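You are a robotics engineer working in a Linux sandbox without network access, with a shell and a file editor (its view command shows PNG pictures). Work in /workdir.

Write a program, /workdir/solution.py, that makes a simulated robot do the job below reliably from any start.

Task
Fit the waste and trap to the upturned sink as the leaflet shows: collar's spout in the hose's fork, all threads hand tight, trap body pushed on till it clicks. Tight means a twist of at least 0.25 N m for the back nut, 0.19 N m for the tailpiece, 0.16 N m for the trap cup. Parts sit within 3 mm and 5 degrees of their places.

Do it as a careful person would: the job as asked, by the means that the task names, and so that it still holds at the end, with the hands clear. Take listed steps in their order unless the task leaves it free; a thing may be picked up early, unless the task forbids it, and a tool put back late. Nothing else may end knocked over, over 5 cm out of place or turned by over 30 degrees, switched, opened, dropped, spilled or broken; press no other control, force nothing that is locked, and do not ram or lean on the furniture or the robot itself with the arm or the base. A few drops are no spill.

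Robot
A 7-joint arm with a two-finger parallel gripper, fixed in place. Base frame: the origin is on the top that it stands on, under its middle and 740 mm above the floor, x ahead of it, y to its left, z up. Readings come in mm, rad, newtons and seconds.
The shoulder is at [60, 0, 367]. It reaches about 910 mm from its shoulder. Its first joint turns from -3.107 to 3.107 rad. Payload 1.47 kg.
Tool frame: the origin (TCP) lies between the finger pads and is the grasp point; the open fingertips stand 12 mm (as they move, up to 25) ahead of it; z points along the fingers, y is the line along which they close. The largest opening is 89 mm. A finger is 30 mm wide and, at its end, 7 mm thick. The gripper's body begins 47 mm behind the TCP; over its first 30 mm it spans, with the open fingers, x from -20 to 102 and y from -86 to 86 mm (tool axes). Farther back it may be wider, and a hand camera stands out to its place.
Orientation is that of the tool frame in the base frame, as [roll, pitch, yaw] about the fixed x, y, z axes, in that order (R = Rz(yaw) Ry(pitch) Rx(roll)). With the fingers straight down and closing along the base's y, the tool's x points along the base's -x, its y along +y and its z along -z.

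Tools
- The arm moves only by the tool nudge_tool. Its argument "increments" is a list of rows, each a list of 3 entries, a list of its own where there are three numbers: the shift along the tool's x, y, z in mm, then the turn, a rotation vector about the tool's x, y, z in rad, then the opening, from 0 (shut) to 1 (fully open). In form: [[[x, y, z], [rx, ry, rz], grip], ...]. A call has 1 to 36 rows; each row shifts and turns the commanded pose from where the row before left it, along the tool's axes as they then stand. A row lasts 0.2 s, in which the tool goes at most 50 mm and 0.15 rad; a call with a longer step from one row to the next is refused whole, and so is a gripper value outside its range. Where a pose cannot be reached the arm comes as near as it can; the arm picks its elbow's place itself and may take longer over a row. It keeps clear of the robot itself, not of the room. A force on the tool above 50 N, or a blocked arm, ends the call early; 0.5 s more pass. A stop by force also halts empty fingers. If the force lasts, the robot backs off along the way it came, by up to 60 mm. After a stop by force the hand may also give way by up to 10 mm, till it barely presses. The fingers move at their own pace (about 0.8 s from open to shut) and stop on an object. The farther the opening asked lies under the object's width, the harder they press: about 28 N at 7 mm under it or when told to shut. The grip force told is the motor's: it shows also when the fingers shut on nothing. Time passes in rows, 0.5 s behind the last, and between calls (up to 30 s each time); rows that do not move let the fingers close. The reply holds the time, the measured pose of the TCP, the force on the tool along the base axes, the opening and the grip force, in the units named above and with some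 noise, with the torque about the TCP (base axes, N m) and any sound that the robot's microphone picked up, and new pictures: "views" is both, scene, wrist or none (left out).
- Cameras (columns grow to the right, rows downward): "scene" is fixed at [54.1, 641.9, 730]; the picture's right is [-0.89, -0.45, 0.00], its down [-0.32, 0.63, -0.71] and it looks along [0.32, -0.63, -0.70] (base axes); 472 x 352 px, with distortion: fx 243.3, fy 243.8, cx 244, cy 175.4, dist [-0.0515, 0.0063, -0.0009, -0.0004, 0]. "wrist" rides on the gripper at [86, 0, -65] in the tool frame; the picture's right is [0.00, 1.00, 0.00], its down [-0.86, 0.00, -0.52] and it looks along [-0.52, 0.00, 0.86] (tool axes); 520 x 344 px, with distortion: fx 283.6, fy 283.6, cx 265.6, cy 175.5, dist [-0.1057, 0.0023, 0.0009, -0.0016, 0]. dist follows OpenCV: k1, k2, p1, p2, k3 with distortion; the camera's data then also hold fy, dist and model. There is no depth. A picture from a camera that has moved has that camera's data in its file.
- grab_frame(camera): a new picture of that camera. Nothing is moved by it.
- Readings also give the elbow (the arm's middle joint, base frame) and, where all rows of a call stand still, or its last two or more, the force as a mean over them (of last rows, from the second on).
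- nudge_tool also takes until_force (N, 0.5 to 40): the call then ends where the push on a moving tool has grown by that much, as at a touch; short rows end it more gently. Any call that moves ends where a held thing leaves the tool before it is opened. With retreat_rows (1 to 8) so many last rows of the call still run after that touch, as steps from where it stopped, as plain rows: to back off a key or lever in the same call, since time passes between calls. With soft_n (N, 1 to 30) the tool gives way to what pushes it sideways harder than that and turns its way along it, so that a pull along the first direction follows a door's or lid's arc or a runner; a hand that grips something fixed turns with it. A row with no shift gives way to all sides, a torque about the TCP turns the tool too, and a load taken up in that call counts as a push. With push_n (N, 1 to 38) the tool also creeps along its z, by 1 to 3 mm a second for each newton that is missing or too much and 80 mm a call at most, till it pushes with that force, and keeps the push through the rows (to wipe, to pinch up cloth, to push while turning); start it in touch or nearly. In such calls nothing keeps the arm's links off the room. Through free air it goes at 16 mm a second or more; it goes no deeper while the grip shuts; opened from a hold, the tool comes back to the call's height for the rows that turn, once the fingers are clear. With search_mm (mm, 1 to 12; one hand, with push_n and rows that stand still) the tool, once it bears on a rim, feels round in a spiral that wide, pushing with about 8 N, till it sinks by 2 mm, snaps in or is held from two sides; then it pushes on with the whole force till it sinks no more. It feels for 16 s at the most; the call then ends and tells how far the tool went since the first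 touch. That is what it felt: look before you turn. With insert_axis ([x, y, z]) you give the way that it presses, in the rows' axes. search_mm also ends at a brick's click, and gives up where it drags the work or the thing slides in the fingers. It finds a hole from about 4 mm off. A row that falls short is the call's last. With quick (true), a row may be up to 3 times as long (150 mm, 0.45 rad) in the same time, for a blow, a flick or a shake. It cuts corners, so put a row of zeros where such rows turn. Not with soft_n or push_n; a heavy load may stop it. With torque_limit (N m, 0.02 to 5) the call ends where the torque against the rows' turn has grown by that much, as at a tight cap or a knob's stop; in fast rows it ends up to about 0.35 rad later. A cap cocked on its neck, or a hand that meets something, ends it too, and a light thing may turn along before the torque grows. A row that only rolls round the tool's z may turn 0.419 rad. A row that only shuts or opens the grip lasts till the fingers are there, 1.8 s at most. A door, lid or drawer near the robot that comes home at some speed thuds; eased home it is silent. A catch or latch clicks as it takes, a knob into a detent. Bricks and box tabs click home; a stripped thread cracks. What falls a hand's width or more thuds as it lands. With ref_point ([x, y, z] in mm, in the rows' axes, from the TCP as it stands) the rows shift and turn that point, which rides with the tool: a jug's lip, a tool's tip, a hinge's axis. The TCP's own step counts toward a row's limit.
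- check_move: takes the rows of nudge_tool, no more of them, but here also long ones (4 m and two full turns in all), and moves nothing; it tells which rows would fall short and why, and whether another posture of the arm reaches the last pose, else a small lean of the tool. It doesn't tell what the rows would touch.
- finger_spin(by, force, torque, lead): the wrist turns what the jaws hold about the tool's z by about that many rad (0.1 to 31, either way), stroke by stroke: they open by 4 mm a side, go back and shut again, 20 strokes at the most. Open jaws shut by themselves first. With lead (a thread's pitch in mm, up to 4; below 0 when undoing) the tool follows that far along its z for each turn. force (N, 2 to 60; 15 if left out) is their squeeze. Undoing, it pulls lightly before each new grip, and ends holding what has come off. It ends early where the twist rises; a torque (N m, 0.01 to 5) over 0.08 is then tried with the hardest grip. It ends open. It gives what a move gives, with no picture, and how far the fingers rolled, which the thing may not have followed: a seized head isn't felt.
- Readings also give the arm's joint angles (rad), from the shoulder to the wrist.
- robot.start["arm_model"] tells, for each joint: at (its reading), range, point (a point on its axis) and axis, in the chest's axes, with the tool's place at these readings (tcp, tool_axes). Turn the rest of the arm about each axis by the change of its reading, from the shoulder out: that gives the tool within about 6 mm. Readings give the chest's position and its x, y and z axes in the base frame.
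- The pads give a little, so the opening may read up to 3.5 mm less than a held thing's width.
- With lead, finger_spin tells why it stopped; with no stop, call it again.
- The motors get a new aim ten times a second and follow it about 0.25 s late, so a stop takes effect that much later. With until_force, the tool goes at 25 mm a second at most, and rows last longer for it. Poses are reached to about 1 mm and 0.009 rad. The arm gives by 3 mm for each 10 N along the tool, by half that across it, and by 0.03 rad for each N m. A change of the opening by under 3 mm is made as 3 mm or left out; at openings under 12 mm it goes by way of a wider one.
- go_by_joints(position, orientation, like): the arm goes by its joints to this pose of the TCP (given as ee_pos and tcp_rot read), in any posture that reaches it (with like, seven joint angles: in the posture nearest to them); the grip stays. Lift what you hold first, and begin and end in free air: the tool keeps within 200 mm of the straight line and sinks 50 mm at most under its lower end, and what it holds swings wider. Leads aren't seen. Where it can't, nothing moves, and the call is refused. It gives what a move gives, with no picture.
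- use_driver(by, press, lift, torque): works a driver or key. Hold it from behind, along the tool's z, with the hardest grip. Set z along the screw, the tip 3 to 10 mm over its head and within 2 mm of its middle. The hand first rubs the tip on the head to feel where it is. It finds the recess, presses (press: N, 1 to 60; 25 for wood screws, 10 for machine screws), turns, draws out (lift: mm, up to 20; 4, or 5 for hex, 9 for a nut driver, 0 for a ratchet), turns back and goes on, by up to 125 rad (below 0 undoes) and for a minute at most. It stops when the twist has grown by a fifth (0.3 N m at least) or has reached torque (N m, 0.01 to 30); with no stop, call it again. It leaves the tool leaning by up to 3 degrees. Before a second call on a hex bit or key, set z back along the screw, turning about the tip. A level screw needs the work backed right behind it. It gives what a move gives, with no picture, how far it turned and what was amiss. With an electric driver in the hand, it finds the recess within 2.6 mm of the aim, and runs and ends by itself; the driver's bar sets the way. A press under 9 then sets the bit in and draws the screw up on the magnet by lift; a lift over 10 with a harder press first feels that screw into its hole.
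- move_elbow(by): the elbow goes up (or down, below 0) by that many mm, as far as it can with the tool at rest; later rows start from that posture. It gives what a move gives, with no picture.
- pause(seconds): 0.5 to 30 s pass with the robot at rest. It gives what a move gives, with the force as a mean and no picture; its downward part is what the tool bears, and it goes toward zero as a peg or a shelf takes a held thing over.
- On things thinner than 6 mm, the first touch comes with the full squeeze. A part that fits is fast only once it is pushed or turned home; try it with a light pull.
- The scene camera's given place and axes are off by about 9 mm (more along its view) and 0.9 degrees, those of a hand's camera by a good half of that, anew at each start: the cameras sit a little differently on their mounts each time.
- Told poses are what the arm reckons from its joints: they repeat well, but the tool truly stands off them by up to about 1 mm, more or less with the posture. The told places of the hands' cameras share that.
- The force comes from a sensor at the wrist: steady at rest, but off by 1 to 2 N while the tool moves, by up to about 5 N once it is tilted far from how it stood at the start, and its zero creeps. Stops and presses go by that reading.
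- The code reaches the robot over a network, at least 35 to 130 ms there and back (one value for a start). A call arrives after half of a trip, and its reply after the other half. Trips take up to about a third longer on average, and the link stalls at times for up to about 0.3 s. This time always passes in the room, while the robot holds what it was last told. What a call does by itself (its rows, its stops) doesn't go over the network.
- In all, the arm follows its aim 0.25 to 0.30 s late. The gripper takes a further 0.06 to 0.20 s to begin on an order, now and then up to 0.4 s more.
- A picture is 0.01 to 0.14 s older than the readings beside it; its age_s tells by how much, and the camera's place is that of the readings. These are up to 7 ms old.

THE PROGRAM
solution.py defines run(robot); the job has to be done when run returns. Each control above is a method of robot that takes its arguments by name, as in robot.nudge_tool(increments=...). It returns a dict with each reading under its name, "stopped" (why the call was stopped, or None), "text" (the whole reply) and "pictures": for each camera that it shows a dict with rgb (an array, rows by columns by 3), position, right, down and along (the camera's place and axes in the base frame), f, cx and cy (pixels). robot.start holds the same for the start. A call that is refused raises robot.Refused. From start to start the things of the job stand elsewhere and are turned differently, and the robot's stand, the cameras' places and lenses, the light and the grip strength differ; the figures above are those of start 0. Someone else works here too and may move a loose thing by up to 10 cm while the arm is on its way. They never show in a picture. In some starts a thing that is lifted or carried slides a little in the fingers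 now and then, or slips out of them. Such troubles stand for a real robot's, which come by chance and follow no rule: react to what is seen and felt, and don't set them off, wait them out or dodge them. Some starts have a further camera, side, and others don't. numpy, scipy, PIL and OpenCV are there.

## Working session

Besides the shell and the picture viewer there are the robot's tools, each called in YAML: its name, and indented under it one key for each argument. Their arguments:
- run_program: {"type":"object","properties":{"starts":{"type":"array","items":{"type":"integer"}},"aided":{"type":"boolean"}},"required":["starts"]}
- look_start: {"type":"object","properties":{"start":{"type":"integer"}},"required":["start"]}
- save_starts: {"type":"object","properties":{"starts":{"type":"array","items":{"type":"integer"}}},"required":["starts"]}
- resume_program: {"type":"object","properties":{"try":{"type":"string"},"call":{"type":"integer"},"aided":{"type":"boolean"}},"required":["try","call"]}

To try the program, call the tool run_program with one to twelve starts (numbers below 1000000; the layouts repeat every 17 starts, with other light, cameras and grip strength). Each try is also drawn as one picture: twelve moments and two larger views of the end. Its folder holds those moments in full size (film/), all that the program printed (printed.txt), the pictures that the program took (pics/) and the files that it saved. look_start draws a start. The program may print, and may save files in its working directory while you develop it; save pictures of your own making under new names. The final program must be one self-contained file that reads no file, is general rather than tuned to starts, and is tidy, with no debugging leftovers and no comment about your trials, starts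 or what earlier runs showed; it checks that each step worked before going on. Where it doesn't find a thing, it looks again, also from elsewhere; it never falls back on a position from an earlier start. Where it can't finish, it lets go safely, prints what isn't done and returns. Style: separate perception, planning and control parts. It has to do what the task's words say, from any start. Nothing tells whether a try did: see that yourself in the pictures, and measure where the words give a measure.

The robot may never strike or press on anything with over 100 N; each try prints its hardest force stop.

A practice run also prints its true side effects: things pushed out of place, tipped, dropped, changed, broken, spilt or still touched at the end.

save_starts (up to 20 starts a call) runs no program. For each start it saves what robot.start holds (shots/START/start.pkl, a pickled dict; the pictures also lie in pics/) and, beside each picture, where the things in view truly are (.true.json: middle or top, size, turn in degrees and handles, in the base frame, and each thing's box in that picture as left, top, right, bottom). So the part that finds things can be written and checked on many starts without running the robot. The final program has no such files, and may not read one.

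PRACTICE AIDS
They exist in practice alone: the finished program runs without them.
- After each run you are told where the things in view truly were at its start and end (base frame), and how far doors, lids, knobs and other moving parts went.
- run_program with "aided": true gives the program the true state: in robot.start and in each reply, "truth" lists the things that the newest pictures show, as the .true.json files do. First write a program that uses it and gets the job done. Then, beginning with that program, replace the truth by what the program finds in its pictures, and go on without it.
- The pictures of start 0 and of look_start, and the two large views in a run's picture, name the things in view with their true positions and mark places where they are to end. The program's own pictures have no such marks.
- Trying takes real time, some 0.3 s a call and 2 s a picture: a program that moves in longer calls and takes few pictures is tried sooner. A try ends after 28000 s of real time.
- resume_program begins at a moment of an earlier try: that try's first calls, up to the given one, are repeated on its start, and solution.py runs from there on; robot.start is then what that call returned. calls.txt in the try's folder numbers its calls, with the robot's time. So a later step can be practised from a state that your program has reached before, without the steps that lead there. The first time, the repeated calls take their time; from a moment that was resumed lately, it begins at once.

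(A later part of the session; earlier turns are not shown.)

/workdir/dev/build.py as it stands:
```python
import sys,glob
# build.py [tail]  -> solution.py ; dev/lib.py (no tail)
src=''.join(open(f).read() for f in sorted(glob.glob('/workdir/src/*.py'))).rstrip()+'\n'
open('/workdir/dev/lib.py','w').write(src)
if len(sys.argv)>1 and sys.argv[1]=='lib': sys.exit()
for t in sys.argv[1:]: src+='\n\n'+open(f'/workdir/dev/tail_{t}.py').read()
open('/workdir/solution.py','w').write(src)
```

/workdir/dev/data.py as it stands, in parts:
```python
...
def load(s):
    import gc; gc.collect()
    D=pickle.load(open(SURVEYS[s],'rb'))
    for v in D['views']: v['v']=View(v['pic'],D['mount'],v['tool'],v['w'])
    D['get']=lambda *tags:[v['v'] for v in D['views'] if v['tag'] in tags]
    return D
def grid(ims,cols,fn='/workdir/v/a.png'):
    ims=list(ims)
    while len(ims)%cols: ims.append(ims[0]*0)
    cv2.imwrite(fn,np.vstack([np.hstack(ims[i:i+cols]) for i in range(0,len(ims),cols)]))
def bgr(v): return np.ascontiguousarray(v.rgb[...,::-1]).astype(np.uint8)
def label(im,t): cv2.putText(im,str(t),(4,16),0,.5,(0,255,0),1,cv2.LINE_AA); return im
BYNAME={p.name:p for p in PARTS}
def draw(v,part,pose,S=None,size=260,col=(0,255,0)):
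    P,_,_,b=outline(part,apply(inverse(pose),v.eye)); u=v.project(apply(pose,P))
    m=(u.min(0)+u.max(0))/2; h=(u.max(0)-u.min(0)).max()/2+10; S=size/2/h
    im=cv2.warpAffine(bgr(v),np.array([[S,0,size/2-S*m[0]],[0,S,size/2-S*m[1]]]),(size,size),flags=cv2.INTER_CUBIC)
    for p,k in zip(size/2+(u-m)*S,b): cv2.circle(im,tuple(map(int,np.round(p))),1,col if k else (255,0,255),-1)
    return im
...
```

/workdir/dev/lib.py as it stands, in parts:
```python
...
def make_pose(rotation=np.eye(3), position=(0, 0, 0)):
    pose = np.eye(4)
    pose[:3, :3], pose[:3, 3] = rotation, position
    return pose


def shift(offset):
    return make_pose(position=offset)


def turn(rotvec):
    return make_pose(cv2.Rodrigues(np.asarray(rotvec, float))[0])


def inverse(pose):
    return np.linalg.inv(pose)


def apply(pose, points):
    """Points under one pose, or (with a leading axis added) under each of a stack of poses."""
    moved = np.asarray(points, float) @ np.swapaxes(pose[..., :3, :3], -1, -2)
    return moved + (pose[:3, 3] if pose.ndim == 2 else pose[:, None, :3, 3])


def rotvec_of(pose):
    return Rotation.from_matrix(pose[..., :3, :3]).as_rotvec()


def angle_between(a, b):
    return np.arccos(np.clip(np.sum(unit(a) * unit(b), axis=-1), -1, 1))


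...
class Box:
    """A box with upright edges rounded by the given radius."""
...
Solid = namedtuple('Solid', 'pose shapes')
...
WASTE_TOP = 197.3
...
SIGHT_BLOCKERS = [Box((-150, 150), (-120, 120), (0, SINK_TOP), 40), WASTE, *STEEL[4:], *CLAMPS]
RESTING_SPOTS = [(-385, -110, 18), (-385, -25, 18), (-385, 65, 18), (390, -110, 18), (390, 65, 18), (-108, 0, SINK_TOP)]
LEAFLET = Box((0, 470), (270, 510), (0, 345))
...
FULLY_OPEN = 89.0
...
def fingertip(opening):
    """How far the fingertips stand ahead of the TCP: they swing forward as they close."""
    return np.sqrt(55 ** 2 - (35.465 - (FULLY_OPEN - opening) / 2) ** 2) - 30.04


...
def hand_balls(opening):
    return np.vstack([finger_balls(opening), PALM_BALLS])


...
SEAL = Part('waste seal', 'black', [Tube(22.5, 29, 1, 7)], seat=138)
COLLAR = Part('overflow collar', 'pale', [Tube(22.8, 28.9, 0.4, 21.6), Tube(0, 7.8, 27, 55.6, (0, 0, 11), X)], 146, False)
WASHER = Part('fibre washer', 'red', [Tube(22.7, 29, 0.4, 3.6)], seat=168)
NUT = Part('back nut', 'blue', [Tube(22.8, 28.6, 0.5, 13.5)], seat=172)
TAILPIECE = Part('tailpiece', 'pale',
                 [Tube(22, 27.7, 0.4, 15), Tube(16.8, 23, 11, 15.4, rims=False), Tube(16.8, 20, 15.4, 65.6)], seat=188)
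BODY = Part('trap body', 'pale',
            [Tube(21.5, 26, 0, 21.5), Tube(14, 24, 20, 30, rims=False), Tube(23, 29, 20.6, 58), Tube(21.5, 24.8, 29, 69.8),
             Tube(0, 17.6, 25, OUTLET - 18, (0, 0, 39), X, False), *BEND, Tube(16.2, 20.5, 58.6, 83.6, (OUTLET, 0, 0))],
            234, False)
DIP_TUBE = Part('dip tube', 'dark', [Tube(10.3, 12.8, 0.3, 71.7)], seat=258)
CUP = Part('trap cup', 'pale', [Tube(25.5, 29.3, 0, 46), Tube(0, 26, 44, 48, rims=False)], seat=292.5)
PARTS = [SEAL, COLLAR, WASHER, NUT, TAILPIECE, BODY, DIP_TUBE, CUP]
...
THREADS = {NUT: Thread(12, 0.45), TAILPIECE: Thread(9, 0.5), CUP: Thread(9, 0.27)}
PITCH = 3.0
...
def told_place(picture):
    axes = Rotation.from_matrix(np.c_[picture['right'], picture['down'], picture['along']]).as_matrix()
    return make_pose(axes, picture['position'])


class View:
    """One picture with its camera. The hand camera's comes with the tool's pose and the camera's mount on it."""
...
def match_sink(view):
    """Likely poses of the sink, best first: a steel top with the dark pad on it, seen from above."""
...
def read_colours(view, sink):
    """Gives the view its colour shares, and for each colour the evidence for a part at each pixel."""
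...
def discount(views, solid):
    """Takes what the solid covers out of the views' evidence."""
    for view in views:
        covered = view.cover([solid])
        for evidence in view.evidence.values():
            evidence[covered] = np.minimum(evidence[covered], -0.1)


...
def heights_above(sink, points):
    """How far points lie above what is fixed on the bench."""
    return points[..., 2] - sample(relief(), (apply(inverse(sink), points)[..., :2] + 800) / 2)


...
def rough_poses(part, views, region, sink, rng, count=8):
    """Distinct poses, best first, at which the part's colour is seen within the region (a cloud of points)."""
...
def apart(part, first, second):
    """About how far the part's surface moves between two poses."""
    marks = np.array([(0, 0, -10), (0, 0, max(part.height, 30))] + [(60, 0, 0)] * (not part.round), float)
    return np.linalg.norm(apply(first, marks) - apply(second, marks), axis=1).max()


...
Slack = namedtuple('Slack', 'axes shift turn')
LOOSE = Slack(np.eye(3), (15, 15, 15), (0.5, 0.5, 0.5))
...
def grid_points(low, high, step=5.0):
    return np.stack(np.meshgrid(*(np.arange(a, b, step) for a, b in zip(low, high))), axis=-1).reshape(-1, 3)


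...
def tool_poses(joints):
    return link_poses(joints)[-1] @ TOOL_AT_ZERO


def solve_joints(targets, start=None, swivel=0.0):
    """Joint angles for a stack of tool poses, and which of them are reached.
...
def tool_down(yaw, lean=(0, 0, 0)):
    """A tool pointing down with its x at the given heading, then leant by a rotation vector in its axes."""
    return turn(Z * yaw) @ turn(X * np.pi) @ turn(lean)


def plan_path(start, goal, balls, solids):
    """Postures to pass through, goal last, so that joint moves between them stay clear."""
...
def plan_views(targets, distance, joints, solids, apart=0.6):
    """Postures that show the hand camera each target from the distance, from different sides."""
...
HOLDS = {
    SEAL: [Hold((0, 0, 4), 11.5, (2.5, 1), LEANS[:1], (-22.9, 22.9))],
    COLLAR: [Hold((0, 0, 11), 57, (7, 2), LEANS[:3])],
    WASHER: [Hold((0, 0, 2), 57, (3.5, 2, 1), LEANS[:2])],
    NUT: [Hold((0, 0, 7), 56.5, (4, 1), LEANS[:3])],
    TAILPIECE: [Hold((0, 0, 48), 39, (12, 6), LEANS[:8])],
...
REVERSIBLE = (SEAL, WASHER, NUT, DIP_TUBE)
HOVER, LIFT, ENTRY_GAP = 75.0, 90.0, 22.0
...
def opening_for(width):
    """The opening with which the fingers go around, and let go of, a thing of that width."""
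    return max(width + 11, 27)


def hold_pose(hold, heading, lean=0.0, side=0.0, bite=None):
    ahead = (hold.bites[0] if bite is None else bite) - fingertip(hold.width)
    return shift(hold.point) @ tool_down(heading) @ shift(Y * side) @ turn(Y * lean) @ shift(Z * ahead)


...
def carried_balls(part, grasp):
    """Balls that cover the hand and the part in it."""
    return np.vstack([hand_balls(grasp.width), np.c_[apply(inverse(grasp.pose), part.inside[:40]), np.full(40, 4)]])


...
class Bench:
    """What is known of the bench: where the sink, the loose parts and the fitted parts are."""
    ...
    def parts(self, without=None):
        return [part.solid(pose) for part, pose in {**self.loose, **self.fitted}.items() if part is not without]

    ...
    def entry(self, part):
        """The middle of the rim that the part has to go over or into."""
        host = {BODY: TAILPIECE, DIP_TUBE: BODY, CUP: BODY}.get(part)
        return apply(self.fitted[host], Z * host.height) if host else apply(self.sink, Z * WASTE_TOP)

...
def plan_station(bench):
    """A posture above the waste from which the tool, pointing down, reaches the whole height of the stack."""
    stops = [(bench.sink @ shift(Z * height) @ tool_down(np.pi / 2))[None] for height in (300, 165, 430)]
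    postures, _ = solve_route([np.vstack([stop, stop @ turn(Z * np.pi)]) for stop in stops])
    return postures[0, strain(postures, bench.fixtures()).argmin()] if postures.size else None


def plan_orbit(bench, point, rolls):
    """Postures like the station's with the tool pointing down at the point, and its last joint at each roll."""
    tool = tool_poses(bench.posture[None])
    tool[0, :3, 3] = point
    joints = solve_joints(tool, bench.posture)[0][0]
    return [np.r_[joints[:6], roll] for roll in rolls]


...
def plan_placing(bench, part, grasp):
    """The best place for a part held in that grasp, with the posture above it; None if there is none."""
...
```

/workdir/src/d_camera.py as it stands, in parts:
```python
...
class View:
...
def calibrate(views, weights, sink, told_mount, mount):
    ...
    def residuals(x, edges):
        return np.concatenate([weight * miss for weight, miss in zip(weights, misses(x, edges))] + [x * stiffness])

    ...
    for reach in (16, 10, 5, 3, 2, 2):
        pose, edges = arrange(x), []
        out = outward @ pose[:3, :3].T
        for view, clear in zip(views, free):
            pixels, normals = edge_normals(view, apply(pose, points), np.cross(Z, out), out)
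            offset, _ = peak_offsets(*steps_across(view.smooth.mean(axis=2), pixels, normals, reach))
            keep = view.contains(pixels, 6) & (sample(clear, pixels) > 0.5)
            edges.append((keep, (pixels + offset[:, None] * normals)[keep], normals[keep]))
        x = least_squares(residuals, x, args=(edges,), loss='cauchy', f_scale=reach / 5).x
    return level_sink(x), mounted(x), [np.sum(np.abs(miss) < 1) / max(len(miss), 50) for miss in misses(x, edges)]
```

```bash
cd /workdir && cat > src/h_control.py <<'E'
# ======================================================================================
# Control
# ======================================================================================

class Setback(Exception):
    """A step did not go as planned, and can be tried again."""


class Arm:
    """The robot's controls in terms of poses, with the newest readings."""

    def __init__(self, robot):
        self.robot, self.reading = robot, robot.start
        self.asked_opening = FULLY_OPEN
        self.told_mount = self.mount = inverse(self.pose) @ told_place(robot.start['pictures']['wrist'])
        self.balls = hand_balls(FULLY_OPEN)

    @property
    def pose(self):
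        return make_pose(Rotation.from_euler('xyz', self.reading['tcp_rot']).as_matrix(), self.reading['ee_pos'])

    @property
    def joints(self):
        return np.array(self.reading['joint angles'], float)

    @property
    def opening(self):
        return float(self.reading['width'])

    def heard_click(self):
        return any('heard' in line and ('snap' in line or 'click' in line) for line in self.reading['text'].split('\n'))

    def row(self, offset=(0, 0, 0), rotvec=(0, 0, 0)):
        return [[float(v) for v in offset], [float(v) for v in rotvec], float(self.asked_opening / FULLY_OPEN)]

    def call(self, control, **arguments):
        """Works a control; tells whether something stopped it."""
        try:
            self.reading = getattr(self.robot, control)(**arguments)
        except self.robot.Refused as refusal:
            raise Setback(f'{control} was refused: {refusal}')
        return bool(self.reading['stopped'])

    def nudge(self, rows, views='none', **options):
        return any(self.call('nudge_tool', increments=rows[first:first + 36], views=views, **options)
                   for first in range(0, len(rows), 36))

    def move(self, target, step=25.0, **options):
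        """A straight move of the tool; tells whether something stopped it."""
        relative = inverse(self.pose) @ target
        offset, rotvec = relative[:3, 3], rotvec_of(relative)
        count = int(np.ceil(max(np.linalg.norm(offset) / step, np.linalg.norm(rotvec) / 0.12, 1)))
        rows = [self.row(offset @ turn(rotvec * i / count)[:3, :3] / count, rotvec / count) for i in range(count)]
        return self.nudge(rows, **options)

    def go(self, target):
        """A straight move through free air, which has to arrive."""
        self.move(target, 20.0)
        if self.off(target) > 0.25:
            self.move(target)
        if self.off(target) > 2:
            raise Setback(f'the tool did not get where it was sent ({self.reading["stopped"]})')

    def off(self, target):
        relative = inverse(target) @ self.pose
        return np.linalg.norm(relative[:3, 3]) + 30 * np.linalg.norm(rotvec_of(relative))

    def feel(self, target, force, step=4.0):
        """A slow straight move that ends at a touch; tells how far short of the target it ended."""
        self.move(target, step, until_force=force)
        return np.linalg.norm(self.pose[:3, 3] - target[:3, 3])

    def feel_down(self, depth, force, step=2.0):
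        return self.feel(shift(-Z * depth) @ self.pose, force, step)

    def feel_for_hole(self, force):
        """Feels around on a rim till the held part sinks in."""
        self.nudge([self.row()], push_n=force, search_mm=4, insert_axis=(-Z @ self.pose[:3, :3]).tolist())

    def back_off(self, offset):
        """Moves the tool by an offset in the base frame, as far as it goes freely."""
        self.move(shift(offset) @ self.pose, 5.0, until_force=15)

    def set_opening(self, opening):
        self.asked_opening = float(np.clip(opening, 0, FULLY_OPEN))
        self.nudge([self.row()])

    def swing_to(self, joints):
        """A joint move in short legs, so that the arm keeps to the planned line."""
        count = int(np.ceil(np.max(np.abs(joints - self.joints) / [0.7, 0.6, 0.8, 0.8, 1.5, 1.2, 3.2])))
        legs = np.linspace(self.joints, joints, count + 1)[1:]
        for leg, pose in zip(legs, tool_poses(legs)):
            if self.call('go_by_joints', position=pose[:3, 3].tolist(), like=leg.tolist(),
                         orientation=Rotation.from_matrix(pose[:3, :3]).as_euler('xyz').tolist()):
                raise Setback(f'the arm was stopped on its way ({self.reading["stopped"]})')

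    def travel(self, joints, solids):
        """Goes to a posture by a way that keeps the arm, the hand and what it holds clear of the solids."""
        path = plan_path(self.joints, joints, self.balls, solids)
        if path is None:
            raise Setback('there is no free way for the arm')
        for posture in path:
            self.swing_to(posture)

    def look(self):
        self.nudge([self.row()], views='wrist')
        return View(self.reading['pictures']['wrist'], self.mount, self.pose, self.opening)

    def roll_to(self, angle):
        """Turns the empty hand about its axis till the last joint reads that angle."""
        count = int(abs(angle - self.joints[6]) / 0.4) + 1
        self.nudge([self.row(rotvec=Z * (angle - self.joints[6]) / count)] * count)

    def turn_part(self, grasp, angle, push):
        """Turns the held part clockwise about its own axis, pressing it on."""
        count = int(angle / 0.14)
        step = inverse(grasp.pose) @ turn(-Z * angle / count) @ grasp.pose
        return self.nudge([self.row(step[:3, 3], rotvec_of(step))] * count, push_n=push, torque_limit=0.3)

    def twist(self):
        """The torque with which the hand turns what it holds clockwise, as a mean of a few readings."""
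        readings = []
        for _ in range(3):
            self.nudge([self.row()])
            readings.append(-self.pose[:3, 2] @ self.reading['torque'])
        return np.mean(readings)


E
cat > src/i_scout.py <<'E'
# ======================================================================================
# The job
# ======================================================================================

SURE, LIKELY = 0.1, 0.04
SEARCH_ORDER = [BODY, TAILPIECE, COLLAR, CUP, NUT, WASHER, SEAL, DIP_TUBE]


class Scout:
    """Takes the hand camera to where things can be seen, and keeps the bench's record."""

    def __init__(self, arm):
        self.arm, self.bench = arm, None
        self.rng = np.random.default_rng(0)

    def look(self):
        view = self.arm.look()
        read_colours(view, self.bench.sink)
        return view

    def look_from(self, postures, solids):
        views = []
        for joints in postures:
            self.arm.travel(joints, solids)
            views.append(self.look())
        return views

    def look_at(self, targets, distance, apart):
        solids = self.bench.solids() + [Solid(self.bench.sink, [UNSEEN])]
        return self.look_from(plan_views(targets, distance, self.arm.joints, solids, apart), solids)

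    def sink_guesses(self):
        """Where the sink may be, by the scene camera, and then by the hand camera looking around."""
        yield from match_sink(View(self.arm.robot.start['pictures']['scene']))
        for heading in (0.5, -0.5, 1.2):
            lookout = turn(Z * heading) @ shift((380, 0, 480)) @ tool_down(np.pi)
            self.arm.swing_to(solve_joints(lookout[None])[0][0])
            yield from match_sink(self.arm.look())[:1]

    def find_sink(self):
        for guess in self.sink_guesses():
            try:
                return self.measure_sink(guess)
            except Setback as setback:
                print(f'looking for the sink: {setback}')
        raise Setback('the sink was not found')

    def measure_sink(self, guess):
        """Measures the sink and the camera's mount: from afar, then turning the hand right above the waste."""
        arm, self.bench = self.arm, Bench(guess)
        arm.mount = arm.told_mount
        views = self.look_at([apply(guess, (-20, 0, 150))], 330, 0.6)
        if not views:
            raise Setback('the camera cannot be brought there')
        self.bench.sink, weights = match_sink(views[0])[0], [0.3]
        for height, rolls in ((None, ()), (110, (-2.1, 0, 2.1)), (45, (2.4, 0.8, -0.8, -2.4))):
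            if rolls:
                self.bench.posture = plan_station(self.bench)
                if self.bench.posture is None:
                    raise Setback('it is out of reach')
                postures = plan_orbit(self.bench, apply(self.bench.sink, Z * (WASTE_TOP + height)), rolls)
                views += self.look_from(postures, self.bench.solids())
                weights += [1 if height < 50 else 0.5] * len(rolls)
            self.bench.sink, arm.mount, shares = calibrate(views, weights, self.bench.sink, arm.told_mount, arm.mount)
            if np.median(shares) < 0.6:
                raise Setback('its waste and pad are not where they should be')

    def search(self, parts, views, middle, reach):
        """Records those of the parts that show in the views within reach of the middle; returns them."""
        bench, found = self.bench, []
        region = grid_points(middle * (1, 1, 0) - (reach, reach, -2), middle * (1, 1, 0) + (reach, reach, 340), 6.0)
        region = region[heights_above(bench.sink, region) < 85]
        for part in parts:
            bench.loose.pop(part, None)
        for solid in bench.parts():
            discount(views, solid)
        for least in (0.15, LIKELY):
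            for part in [part for part in SEARCH_ORDER if part in parts and part not in found]:
                sighting = best_fit(part, rough_poses(part, views, region, bench.sink, self.rng), views, bench.blockers(part))
                if sighting.score > least:
                    bench.loose[part] = sighting.pose
                    discount(views, part.solid(sighting.pose))
                    found.append(part)
        return found

    def survey(self, parts, middle):
        """Looks over the part of the bench around a point."""
        corners = np.array([(-60, -80, 0), (60, -80, 0), (60, 80, 0), (-60, 80, 0)]) @ self.bench.sink[:3, :3].T
        return self.search(parts, self.look_at(middle + corners, 390, 0.45), middle, 300)

    def examine(self, part):
        """Measures a part from close by, where it was last seen or near there; tells whether it shows."""
        pose = self.bench.loose[part]
        views = self.look_at([part.middle(pose)] * 2, 215, 0.7)
        sighting = best_fit(part, [pose], views, self.bench.blockers(part))
        if sighting.score > SURE:
            self.bench.loose[part] = sighting.pose
            return True
        self.search([part], views, part.middle(pose), 150)
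        return part in self.bench.loose and apart(part, self.bench.loose[part], pose) < 25

    def find(self, part, hint=None):
        """The pose of a loose part. It is sought where it was last seen, on its board, and then all over the bench."""
        bench = self.bench
        side = 1 if part in (BODY, DIP_TUBE, CUP) else -1
        haunts = [] if hint is None else [hint]
        haunts += list(apply(bench.sink, [(350 * side, -20, 30), (0, 0, 100), (-350 * side, -20, 30), (500 * side, 120, 30),
                                          (200 * side, 220, 30)]))
        for middle in [None] + haunts:
            if middle is not None:
                company = [other for other in PARTS if other not in bench.fitted and other not in bench.loose
                           and (other in (BODY, DIP_TUBE, CUP)) == (side > 0)]
                self.survey(company, middle)
            for _ in range(3):
                if part in bench.loose and self.examine(part):
                    return bench.loose[part]
            bench.loose.pop(part, None)
        raise Setback('it is nowhere to be seen')

    def recheck(self, part, pose):
        """The part's pose as seen from where the hand hovers over it."""
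        sighting = best_fit(part, [pose], [self.look()], self.bench.blockers(part), Slack(np.eye(3), (2, 2, 1), (0.03,) * 3))
        if sighting.score < LIKELY or apart(part, sighting.pose, pose) > 6:
            raise Setback('it has moved')
        return sighting.pose

    def in_hand(self, part, grasp):
        """The grasp as it really is: the part may have shifted and tilted between the pads."""
        view, tool = self.look(), self.arm.pose
        slack = Slack(tool[:3, :3], (5, 2 if part is SEAL else 0.7, 5), (0.1 if part is SEAL else 0.02, 0.2, 0.1))
        blockers, pad = self.bench.blockers(part), Z * (fingertip(grasp.width) - 8)
        sighting = best_fit(part, [tool @ inverse(grasp.pose)], [view], blockers, slack)
        if sighting.score < 0.15:
            slips = [shift(pad + (x, 0, z)) @ turn(Y * tilt) @ shift(-pad)
                     for x, z, tilt in product((-4, 0, 4), (0, 4, 8), (-0.25, 0, 0.25))]
            sighting = best_fit(part, [tool @ slip @ inverse(grasp.pose) for slip in slips], [view], blockers, slack)
        if sighting.score < 0:
            raise Setback('it does not show between the fingers')
        return grasp._replace(pose=inverse(sighting.pose) @ tool)

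    def inspect(self, part):
        """The part's pose on the stack, seen from two sides; None if it is not at its seat."""
        bench, seat = self.bench, self.bench.seat(part)
        top = max(bench.entry(part)[2], part.seat + part.height)
        rolls = np.array([1.57, -1.57]) * (1 if self.arm.joints[6] > 0 else -1)
        views = self.look_from(plan_orbit(bench, (*seat[:2, 3], top + 50), rolls), bench.solids(part))
        sighting = best_fit(part, [seat], views, bench.blockers(part), Slack(np.eye(3), (2, 2, 3), (0.03, 0.03, 0.1)))
        error = inverse(seat) @ sighting.pose
        turned = np.linalg.norm(rotvec_of(error)[:2 if part.round else 3])
        seated = sighting.score > 0 and np.linalg.norm(error[:3, 3]) < 3 and turned < np.radians(4)
        return sighting.pose if seated else None


E
cat > src/j_fitter.py <<'E'
class Fitter:
    """Takes the parts one by one and fits them."""

    def __init__(self, arm, scout):
        self.arm, self.scout, self.bench = arm, scout, scout.bench
        self.held, self.way_back = None, None

    def fit(self, part):
        """Fits a part, trying again after setbacks; tells whether it is done."""
        tried, hint = [], None
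        for _ in range(8):
            try:
                picking = plan_picking(self.bench, part, self.scout.find(part, hint), tried)
                if picking is None:
                    raise Setback('the hand cannot get at it')
                hint = part.middle(picking.pose)
                grasp = self.pick(part, picking, tried)
                if self.put(part, grasp):
                    return True
            except Setback as setback:
                print(f'{part.name}: {setback}')
                hint = self.recover(part, hint)
        return False

    def check_grip(self, grasp):
        if abs(self.arm.opening - grasp.width) > 4:
            raise Setback(f'the fingers hold {self.arm.opening:.0f} mm, not {grasp.width:.0f}')

    def pick(self, part, picking, tried):
        """Takes the part and lifts it; returns the grasp as it really is."""
        arm, grasp = self.arm, picking.grasp
        arm.travel(picking.joints, self.bench.solids())
        arm.set_opening(opening_for(grasp.width))
        self.bench.loose[part] = self.scout.recheck(part, picking.pose)
        tool = self.bench.loose[part] @ grasp.pose
        tried.append(tool)
        arm.go(tool @ shift(-45 * Z))
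        if arm.feel(tool, 6) > 3:
            raise Setback('the fingers met something on the way down')
        arm.set_opening(0)
        self.check_grip(grasp)
        self.held, self.way_back = part, (arm.pose, arm.joints, self.bench.loose.pop(part))
        arm.balls = carried_balls(part, grasp)
        if arm.feel(shift(25 * Z) @ arm.pose, 20, 5) > 5:
            raise Setback('it does not come free')
        arm.move(shift(Z * (LIFT - 25)) @ arm.pose, 15)
        self.check_grip(grasp)
        return self.scout.in_hand(part, grasp)

    def let_go(self, width):
        arm = self.arm
        arm.set_opening(opening_for(width))
        self.held, arm.balls = None, hand_balls(FULLY_OPEN)

    def withdraw(self):
        arm = self.arm
        arm.back_off(-30 * arm.pose[:3, 2])
        arm.move(arm.pose @ shift(-Z * (HOVER - 30)))

    def put(self, part, grasp):
        """Brings the held part to its place; tells whether that was its seat, and it is now fitted."""
        placing = plan_placing(self.bench, part, grasp)
        if placing is None:
            raise Setback('it cannot be put down as it is held')
        place = placing.place
        self.arm.travel(placing.joints, self.bench.solids())
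        grasp = self.lower(part, grasp, place)
        if not grasp.final:
            pose = self.arm.pose @ inverse(grasp.pose)
            self.let_go(grasp.width)
            self.bench.loose[part] = pose
            self.withdraw()
            return False
        if part in THREADS:
            self.screw_on(part, grasp)
        elif part is BODY:
            self.push_home(grasp)
        self.let_go(grasp.width)
        self.bench.loose[part] = self.bench.seat(part)
        self.withdraw()
        pose = self.scout.inspect(part)
        if pose is None:
            raise Setback('it does not sit in its place')
        self.bench.fitted[part] = pose
        del self.bench.loose[part]
        return True

    def height(self, grasp):
        return (self.arm.pose @ inverse(grasp.pose))[2, 3]

    def lower(self, part, grasp, place):
        """Lowers the held part by touch till it rests in place, or on the start of its thread or catch."""
        arm, level = self.arm, place.pose[2, 3]
        if place.on_stack:
            level += THREADS[part].travel if part in THREADS else 16 * (part is BODY)
        for _ in range(3):
            self.check_grip(grasp)
            grasp = self.scout.in_hand(part, grasp)
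            tool = place.pose @ grasp.pose
            arm.go(shift(Z * (place.rise - 12)) @ tool)
            arm.feel_down(self.height(grasp) - level + 6, 4)
            if place.on_stack and self.height(grasp) > level + 3:
                arm.feel_for_hole(8)
                if self.height(grasp) > level + 3:
                    arm.feel_down(self.height(grasp) - level + 6, 6)
            if self.height(grasp) < level + (3 if place.on_stack else 15):
                return grasp
            arm.back_off(Z * (place.pose[2, 3] + place.rise - self.height(grasp)))
        raise Setback('it does not go into its place')

    def push_home(self, grasp):
        """Pushes the trap body onto the tailpiece till it clicks."""
        for force in (36, 40):
            self.arm.feel_down(self.height(grasp) - BODY.seat + 16, force, 1.5)
            if self.arm.heard_click():
                return
        raise Setback('it did not click')

    def screw_on(self, part, grasp):
        """Starts the thread with the part as it is held, then spins it down and tightens it."""
        arm, thread = self.arm, THREADS[part]
        before, angle = self.height(grasp), min(5.0, 2.7 - arm.joints[6])
        arm.turn_part(grasp, angle, 4)
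        if before - self.height(grasp) < 0.4 * PITCH * angle / (2 * np.pi):
            raise Setback('its thread does not take')
        level = self.height(grasp)
        self.let_go(grasp.width)
        heading = np.arctan2(arm.pose[1, 0], arm.pose[0, 0])
        hold = HOLDS[part][0]
        arm.go(shift((*self.bench.seat(part)[:2, 3], level)) @ hold_pose(hold, heading))
        for _ in range(5):
            if arm.call('finger_spin', by=12, force=15, torque=0.12, lead=PITCH) or 'twist' in arm.reading['text']:
                break
        self.tighten(hold.width, thread.twist)

    def tighten(self, width, wanted):
        """Turns the part in small steps till the wrist feels the wanted twist."""
        arm = self.arm
        for _ in range(3):
            arm.set_opening(opening_for(width))
            arm.roll_to(-1.0)
            rest = arm.twist()
            arm.set_opening(0)
            twist = 0
            while arm.joints[6] < 2.0:
                angle = 0.05 if twist > 0.08 else 0.15
                arm.nudge([arm.row(Z * PITCH * angle / (2 * np.pi), Z * angle)])
                twist = arm.twist() - rest
                if twist > wanted:
                    return
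        raise Setback('it does not come tight')

    def recover(self, part, hint):
        """Frees the hand after a setback; returns where the part should be sought."""
        arm = self.arm
        try:
            if self.held and arm.opening < 4:
                self.held, hint = None, arm.pose[:3, 3] * (1, 1, 0) + 60 * Z
            if self.held:
                tool, joints, pose = self.way_back
                if arm.off(tool) > 10:
                    arm.back_off(40 * Z)
                    arm.travel(solve_joints((shift(40 * Z) @ tool)[None], joints)[0][0], self.bench.solids())
                    arm.feel(shift(-3 * Z) @ tool, 4)
                self.bench.loose[part] = pose
            self.let_go(arm.opening)
            self.withdraw()
        except Setback as setback:
            print(f'{part.name}: {setback}')
        return hint


def run(robot):
    arm = Arm(robot)
    scout, left = Scout(arm), list(PARTS)
    try:
        scout.find_sink()
        fitter = Fitter(arm, scout)
        while left and fitter.fit(left[0]):
            print(f'{left.pop(0).name}: fitted')
    except Setback as setback:
        print(setback)
    print('not done: ' + ', '.join(part.name for part in left) if left else 'The waste and trap are fitted.')
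E
python3 - <<'E'
f='/workdir/src/b_shapes.py'; s=open(f).read()
s=s.replace("""RESTING_SPOTS =""","""UNSEEN = Box((-520, 520), (-220, 160), (0, 85))
RESTING_SPOTS ="""); open(f,'w').write(s)
E
cat > dev/tail_dbg.py <<'E'
import pickle,time,traceback
np.set_printoptions(precision=1,suppress=True,linewidth=200)
LOG=open('log.txt','w'); SHOTS=[]; G={}
def log(*a): print('%5.0f'%G['arm'].reading['clock'] if 'arm' in G else '',*a,file=LOG,flush=True)
def _terr(part,pose):
    t={t['name']:t for t in G.get('truth') or []}.get(part.name)
    if not t or pose is None: return ''
    tilt=np.degrees(angle_between(pose[:3,2],Z)); tt=t['tilt']
    if part in REVERSIBLE: tilt,tt=min(tilt,180-tilt),min(tt,180-tt)
    return 'err %s tilt %.1f/%s'%(part.middle(pose)-t['centre'],tilt,tt)+('' if part.round else ' yaw %.1f/%s'%(np.degrees(np.arctan2(pose[1,0],pose[0,0])),t['yaw']))+' true %s'%t['centre']
_call=Arm.call
def call(self,control,**k):
    G['arm']=self; G['n']=G.get('n',0)+1
    r=_call(self,control,**k); L=self.reading
    if L.get('truth'): G['truth']=L['truth']
    keep=[l for l in L['text'].split('\n') if not l.startswith(('clock','ee_pos','tcp_rot','ft_force','torque:','width','gripper_force','joint','elbow','chest','mean force','wrist','scene'))]
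    o={a:b for a,b in k.items() if a not in('increments','views','position','orientation','like','insert_axis')}
    if o or keep and any(keep) and k.get('views')!='wrist': log('   #%d'%G['n'],control,o,np.array(L['ee_pos']),'F',L['ft_force'],'T',L['torque'],'w',L['width'],'|'.join(keep).replace('the force on the tool changed by as much as was asked; the commanded pose now lies on the row\'s line, as far along as the tool got','TOUCH')[:260])
    return r
Arm.call=call
_look=Arm.look
def look(self):
    v=_look(self); v.n=len(SHOTS); p=dict(self.reading['pictures']['wrist']); p['rgb']=None
    SHOTS.append(dict(call=G['n'],png=cv2.imencode('.png',v.rgb.astype(np.uint8))[1],pic=p,tool=v.tool,w=v.opening,mount=self.mount,truth=self.reading.get('truth'))); return v
Arm.look=look
FITS=[]
_best=best_fit
def best_fit(part,guesses,views,blockers,slack=LOOSE):
    import sys
    t=time.time(); s=_best(part,guesses,views,blockers,slack); who=sys._getframe(1).f_code.co_name
    log('  %d:%s'%(len(FITS),who),part.name,'%.2f'%s.score,_terr(part,s.pose),'(%d guesses, %.1fs)'%(len(guesses),time.time()-t) if len(guesses)!=1 else 'moved %s %s'%((part.middle(s.pose)-part.middle(guesses[0]))@slack.axes,np.degrees(rotvec_of(s.pose@inverse(guesses[0]))@slack.axes)))
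    FITS.append(dict(who=who,part=part.name,pose=s.pose,score=s.score,guess=guesses[0] if len(guesses) else None,views=[v.n for v in views],slack=tuple(slack),sink=G['scout'].bench.sink,others={p.name:q for p,q in {**G['scout'].bench.loose,**G['scout'].bench.fitted}.items()})); return s
_cal=calibrate
def calibrate(*a):
    r=_cal(*a); d=inverse(a[3])@r[1]; log('cal',r[0][:2,3].round(2).tolist(),'%.2f'%np.degrees(rotvec_of(r[0]))[2],d[:3,3],np.degrees(rotvec_of(d)).round(2).tolist(),np.round(r[2],2).tolist()); return r
_pp=plan_picking
def plan_picking(bench,part,pose,tried):
    t=time.time(); k=_pp(bench,part,pose,tried)
    log('PICK #%d'%G['n'],part.name,k and 'final %s w %s lean %.0f tilt %.0f cost %.1f'%(k.grasp.final,k.grasp.width,np.degrees(angle_between(k.grasp.pose[:3,2],-Z)),np.degrees(angle_between((k.pose@k.grasp.pose)[:3,2],-Z)),k.cost),k and k.joints,'%.1fs'%(time.time()-t)); return k
_si=Scout.__init__
def si(self,arm): G['scout']=self; _si(self,arm)
Scout.__init__=si
_tw=Arm.twist
def tw(self):
    r=_tw(self); log('   twist %.3f j7 %.2f'%(r,self.joints[6]),'F',self.reading['ft_force']); return r
Arm.twist=tw
_print=print
def print(*a,**k):
    _print(*a,**k)
    if 'file' not in k: log('>>>',*a)
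_run=run
def run(robot):
    t=time.time()
    try: _run(robot)
    except Exception: _print(traceback.format_exc()[-900:]); log(traceback.format_exc())
    _print('calls',G['n'],'pics',len(SHOTS),'clock %.0f real %.0f'%(G['arm'].reading['clock'],time.time()-t))
    pickle.dump(dict(shots=SHOTS,fits=FITS),open('dbg.pkl','wb'))
E
python3 dev/build.py dbg; python3 -m pyflakes solution.py 2>/dev/null; python3 -c "import ast;ast.parse(open('solution.py').read())"; wc -l dev/lib.py
```

```text
1536 dev/lib.py
```

run_program:
  starts: [1]
  aided: true

```text
start 1: the program ran to its end; ended at 46 s after 20 calls; force stops 0; side effects: none; picture: runs/025_start1/film.png
truly, at the start (base frame, mm): waste seal middle [344.0, -81.0, 27.0], turned 93.0 degrees; overflow collar middle [500.0, -169.0, 29.0], turned -116.0 degrees; fibre washer middle [451.0, -43.0, 28.0], turned 93.0 degrees; dip tube middle [468.0, 564.0, 54.0], turned 96.0 degrees; back nut middle [263.0, -51.0, 25.0], turned 8.0 degrees; tailpiece middle [389.0, -215.0, 33.0], turned 1.0 degrees; trap body middle [365.0, 595.0, 60.0], turned 90.0 degrees; trap cup middle [257.0, 633.0, 44.0], turned 97.0 degrees
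truly, at the end (base frame, mm): waste seal middle [344.0, -81.0, 27.0], turned 93.0 degrees; overflow collar middle [500.0, -169.0, 29.0], turned -116.0 degrees; fibre washer middle [451.0, -43.0, 28.0], turned 93.0 degrees; dip tube middle [468.0, 564.0, 54.0], turned 96.0 degrees; back nut middle [263.0, -51.0, 25.0], turned 8.0 degrees; tailpiece middle [389.0, -215.0, 33.0], turned 1.0 degrees; trap body middle [365.0, 595.0, 60.0], turned 90.0 degrees; trap cup middle [257.0, 633.0, 44.0], turned 97.0 degrees
looking for the sink: its waste and pad are not where they should be
looking for the sink: its waste and pad are not where they should be
looking for the sink: the camera cannot be brought there
looking for the sink: its waste and pad are not where they should be
looking for the sink: its waste and pad are not where they should be
looking for the sink: its waste and pad are not where they should be
the sink was not found
not done: waste seal, overflow collar, fibre washer, back nut, tailpiece, trap body, dip tube, trap cup
calls 20 pics 8 clock 46 real 29
```

```bash
cd /workdir && cat runs/025_start1/log.txt | cut -c1-250; cat > dev/dbg.py <<'E'
from data import *
def run_dir(r): return glob.glob(f'/workdir/runs/{r}*')[0]
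def dbg(r):
    D=pickle.load(open(run_dir(r)+'/dbg.pkl','rb'))
    def view(n,sink=None):
        s=D['shots'][n]; p=dict(s['pic']); p['rgb']=cv2.imdecode(s['png'],1); v=View(p,s['mount'],s['tool'],s['w']); v.n=n; v.truth=s['truth']
        if sink is not None: read_colours(v,sink)
        return v
    D['view']=view
    def fit(i):
        f=D['fits'][i]; b=Bench(f['sink']); b.loose={BYNAME[n]:p for n,p in f['others'].items()}; p=BYNAME[f['part']]
        return f,p,[view(n,f['sink']) for n in f['views']],b.blockers(p)
    D['fit']=fit
    return D
if __name__=='__main__':
    # dbg.py RUN shots 1 2 3 | dbg.py RUN fits 4 5
    ims=[]; mode=sys.argv[2]; D=dbg(sys.argv[1])
    for a in sys.argv[3:]:
        if ':' in a: r,a=a.split(':'); D=dbg(r)
        i=int(a)
        if mode=='shots': ims.append(label(bgr(D['view'](i)),'%d #%d'%(i,D['shots'][i]['call'])))
        else:
            f,p,V,_=D['fit'](i)
            for v in V[:2]: ims.append(label(draw(v,p,f['pose'],size=390),'%d %s %.2f s%d'%(i,f['who'],f['score'],v.n)))
    grid(ims,3 if mode=='shots' else 4)
E
cd dev; python3 dbg.py 025 shots 0 1 2
```

```text
    4 cal [340.0, 264.0] 90.00 [ 0. -0. -0.] [0.0, -0.0, 0.0] [0.26]
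    4 >>> looking for the sink: its waste and pad are not where they should be
    9 cal [340.0, 260.0] 90.00 [ 0. -0. -0.] [0.0, -0.0, 0.0] [0.4]
    9 >>> looking for the sink: its waste and pad are not where they should be
    9 >>> looking for the sink: the camera cannot be brought there
   17 cal [340.0, 260.0] 90.00 [ 0. -0. -0.] [0.0, -0.0, 0.0] [0.59]
   17 >>> looking for the sink: its waste and pad are not where they should be
   32 cal [340.0, 260.0] 90.00 [ 0. -0. -0.] [0.0, 0.0, -0.0] [0.56]
   32 >>> looking for the sink: its waste and pad are not where they should be
   46 cal [340.0, 264.0] 90.00 [ 0. -0. -0.] [0.0, -0.0, 0.0] [0.44]
   46 >>> looking for the sink: its waste and pad are not where they should be
   46 >>> the sink was not found
   46 >>> not done: waste seal, overflow collar, fibre washer, back nut, tailpiece, trap body, dip tube, trap cup
```

View /workdir/v/a.png

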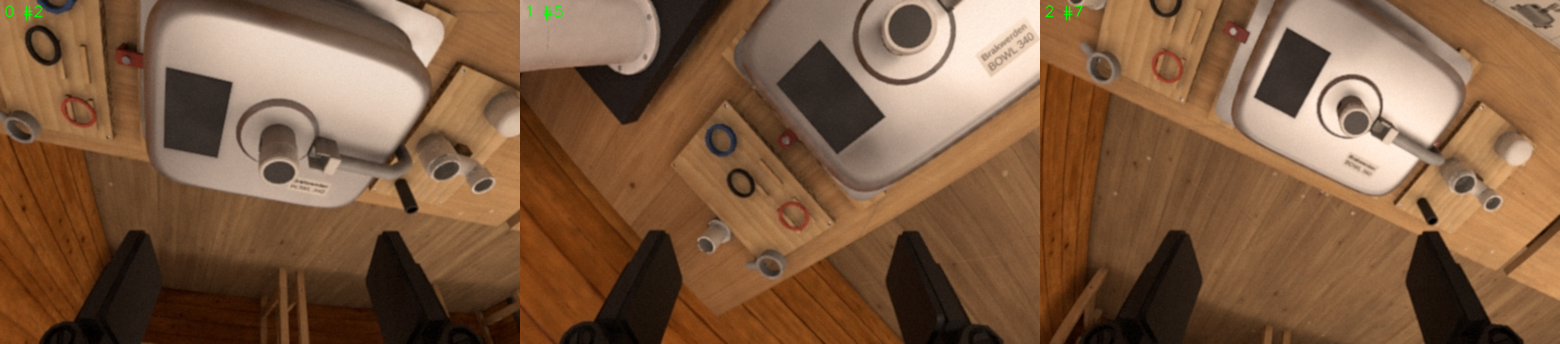

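```bash
cd /workdir && python3 - <<'E'
f='src/d_camera.py'; s=open(f).read()
s=s.replace("x = least_squares(residuals, x, args=(edges,), loss='cauchy', f_scale=reach / 5).x","x = x + least_squares(lambda step: residuals(x + step, edges), 0 * x, loss='cauchy', f_scale=reach / 5).x")
open(f,'w').write(s)
E
python3 dev/build.py dbg
```

```text
(no output)
```

run_program:
  starts: [1]
  aided: true

```text
start 1: the program ran to its end; ended at 996 s after 449 calls; force stops 0; side effects: none; picture: runs/026_start1/film.png
truly, at the start (base frame, mm): waste seal middle [344.0, -81.0, 27.0], turned 93.0 degrees; overflow collar middle [500.0, -169.0, 29.0], turned -116.0 degrees; fibre washer middle [451.0, -43.0, 28.0], turned 93.0 degrees; dip tube middle [468.0, 564.0, 54.0], turned 96.0 degrees; back nut middle [263.0, -51.0, 25.0], turned 8.0 degrees; tailpiece middle [389.0, -215.0, 33.0], turned 1.0 degrees; trap body middle [365.0, 595.0, 60.0], turned 90.0 degrees; trap cup middle [257.0, 633.0, 44.0], turned 97.0 degrees
truly, at the end (base frame, mm): waste seal middle [341.0, 260.0, 142.0], turned 147.0 degrees; overflow collar middle [340.0, 274.0, 157.0], turned 90.0 degrees; fibre washer middle [340.0, 261.0, 170.0], turned 146.0 degrees; back nut middle [340.0, 260.0, 179.0], turned 132.0 degrees; tailpiece middle [340.0, 260.0, 221.0], turned 53.0 degrees; trap body middle [340.0, 295.0, 276.0], turned 90.0 degrees; trap cup middle [340.0, 260.0, 317.0], turned 45.0 degrees
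waste seal: fitted
overflow collar: fitted
fibre washer: fitted
back nut: fitted
tailpiece: fitted
trap body: it does not show between the fingers
trap body: fitted
dip tube: fitted
trap cup: it does not show between the fingers
trap cup: it does not show between the fingers
trap cup: fitted
The waste and trap are fitted.
calls 449 pics 90 clock 996 real 514
```

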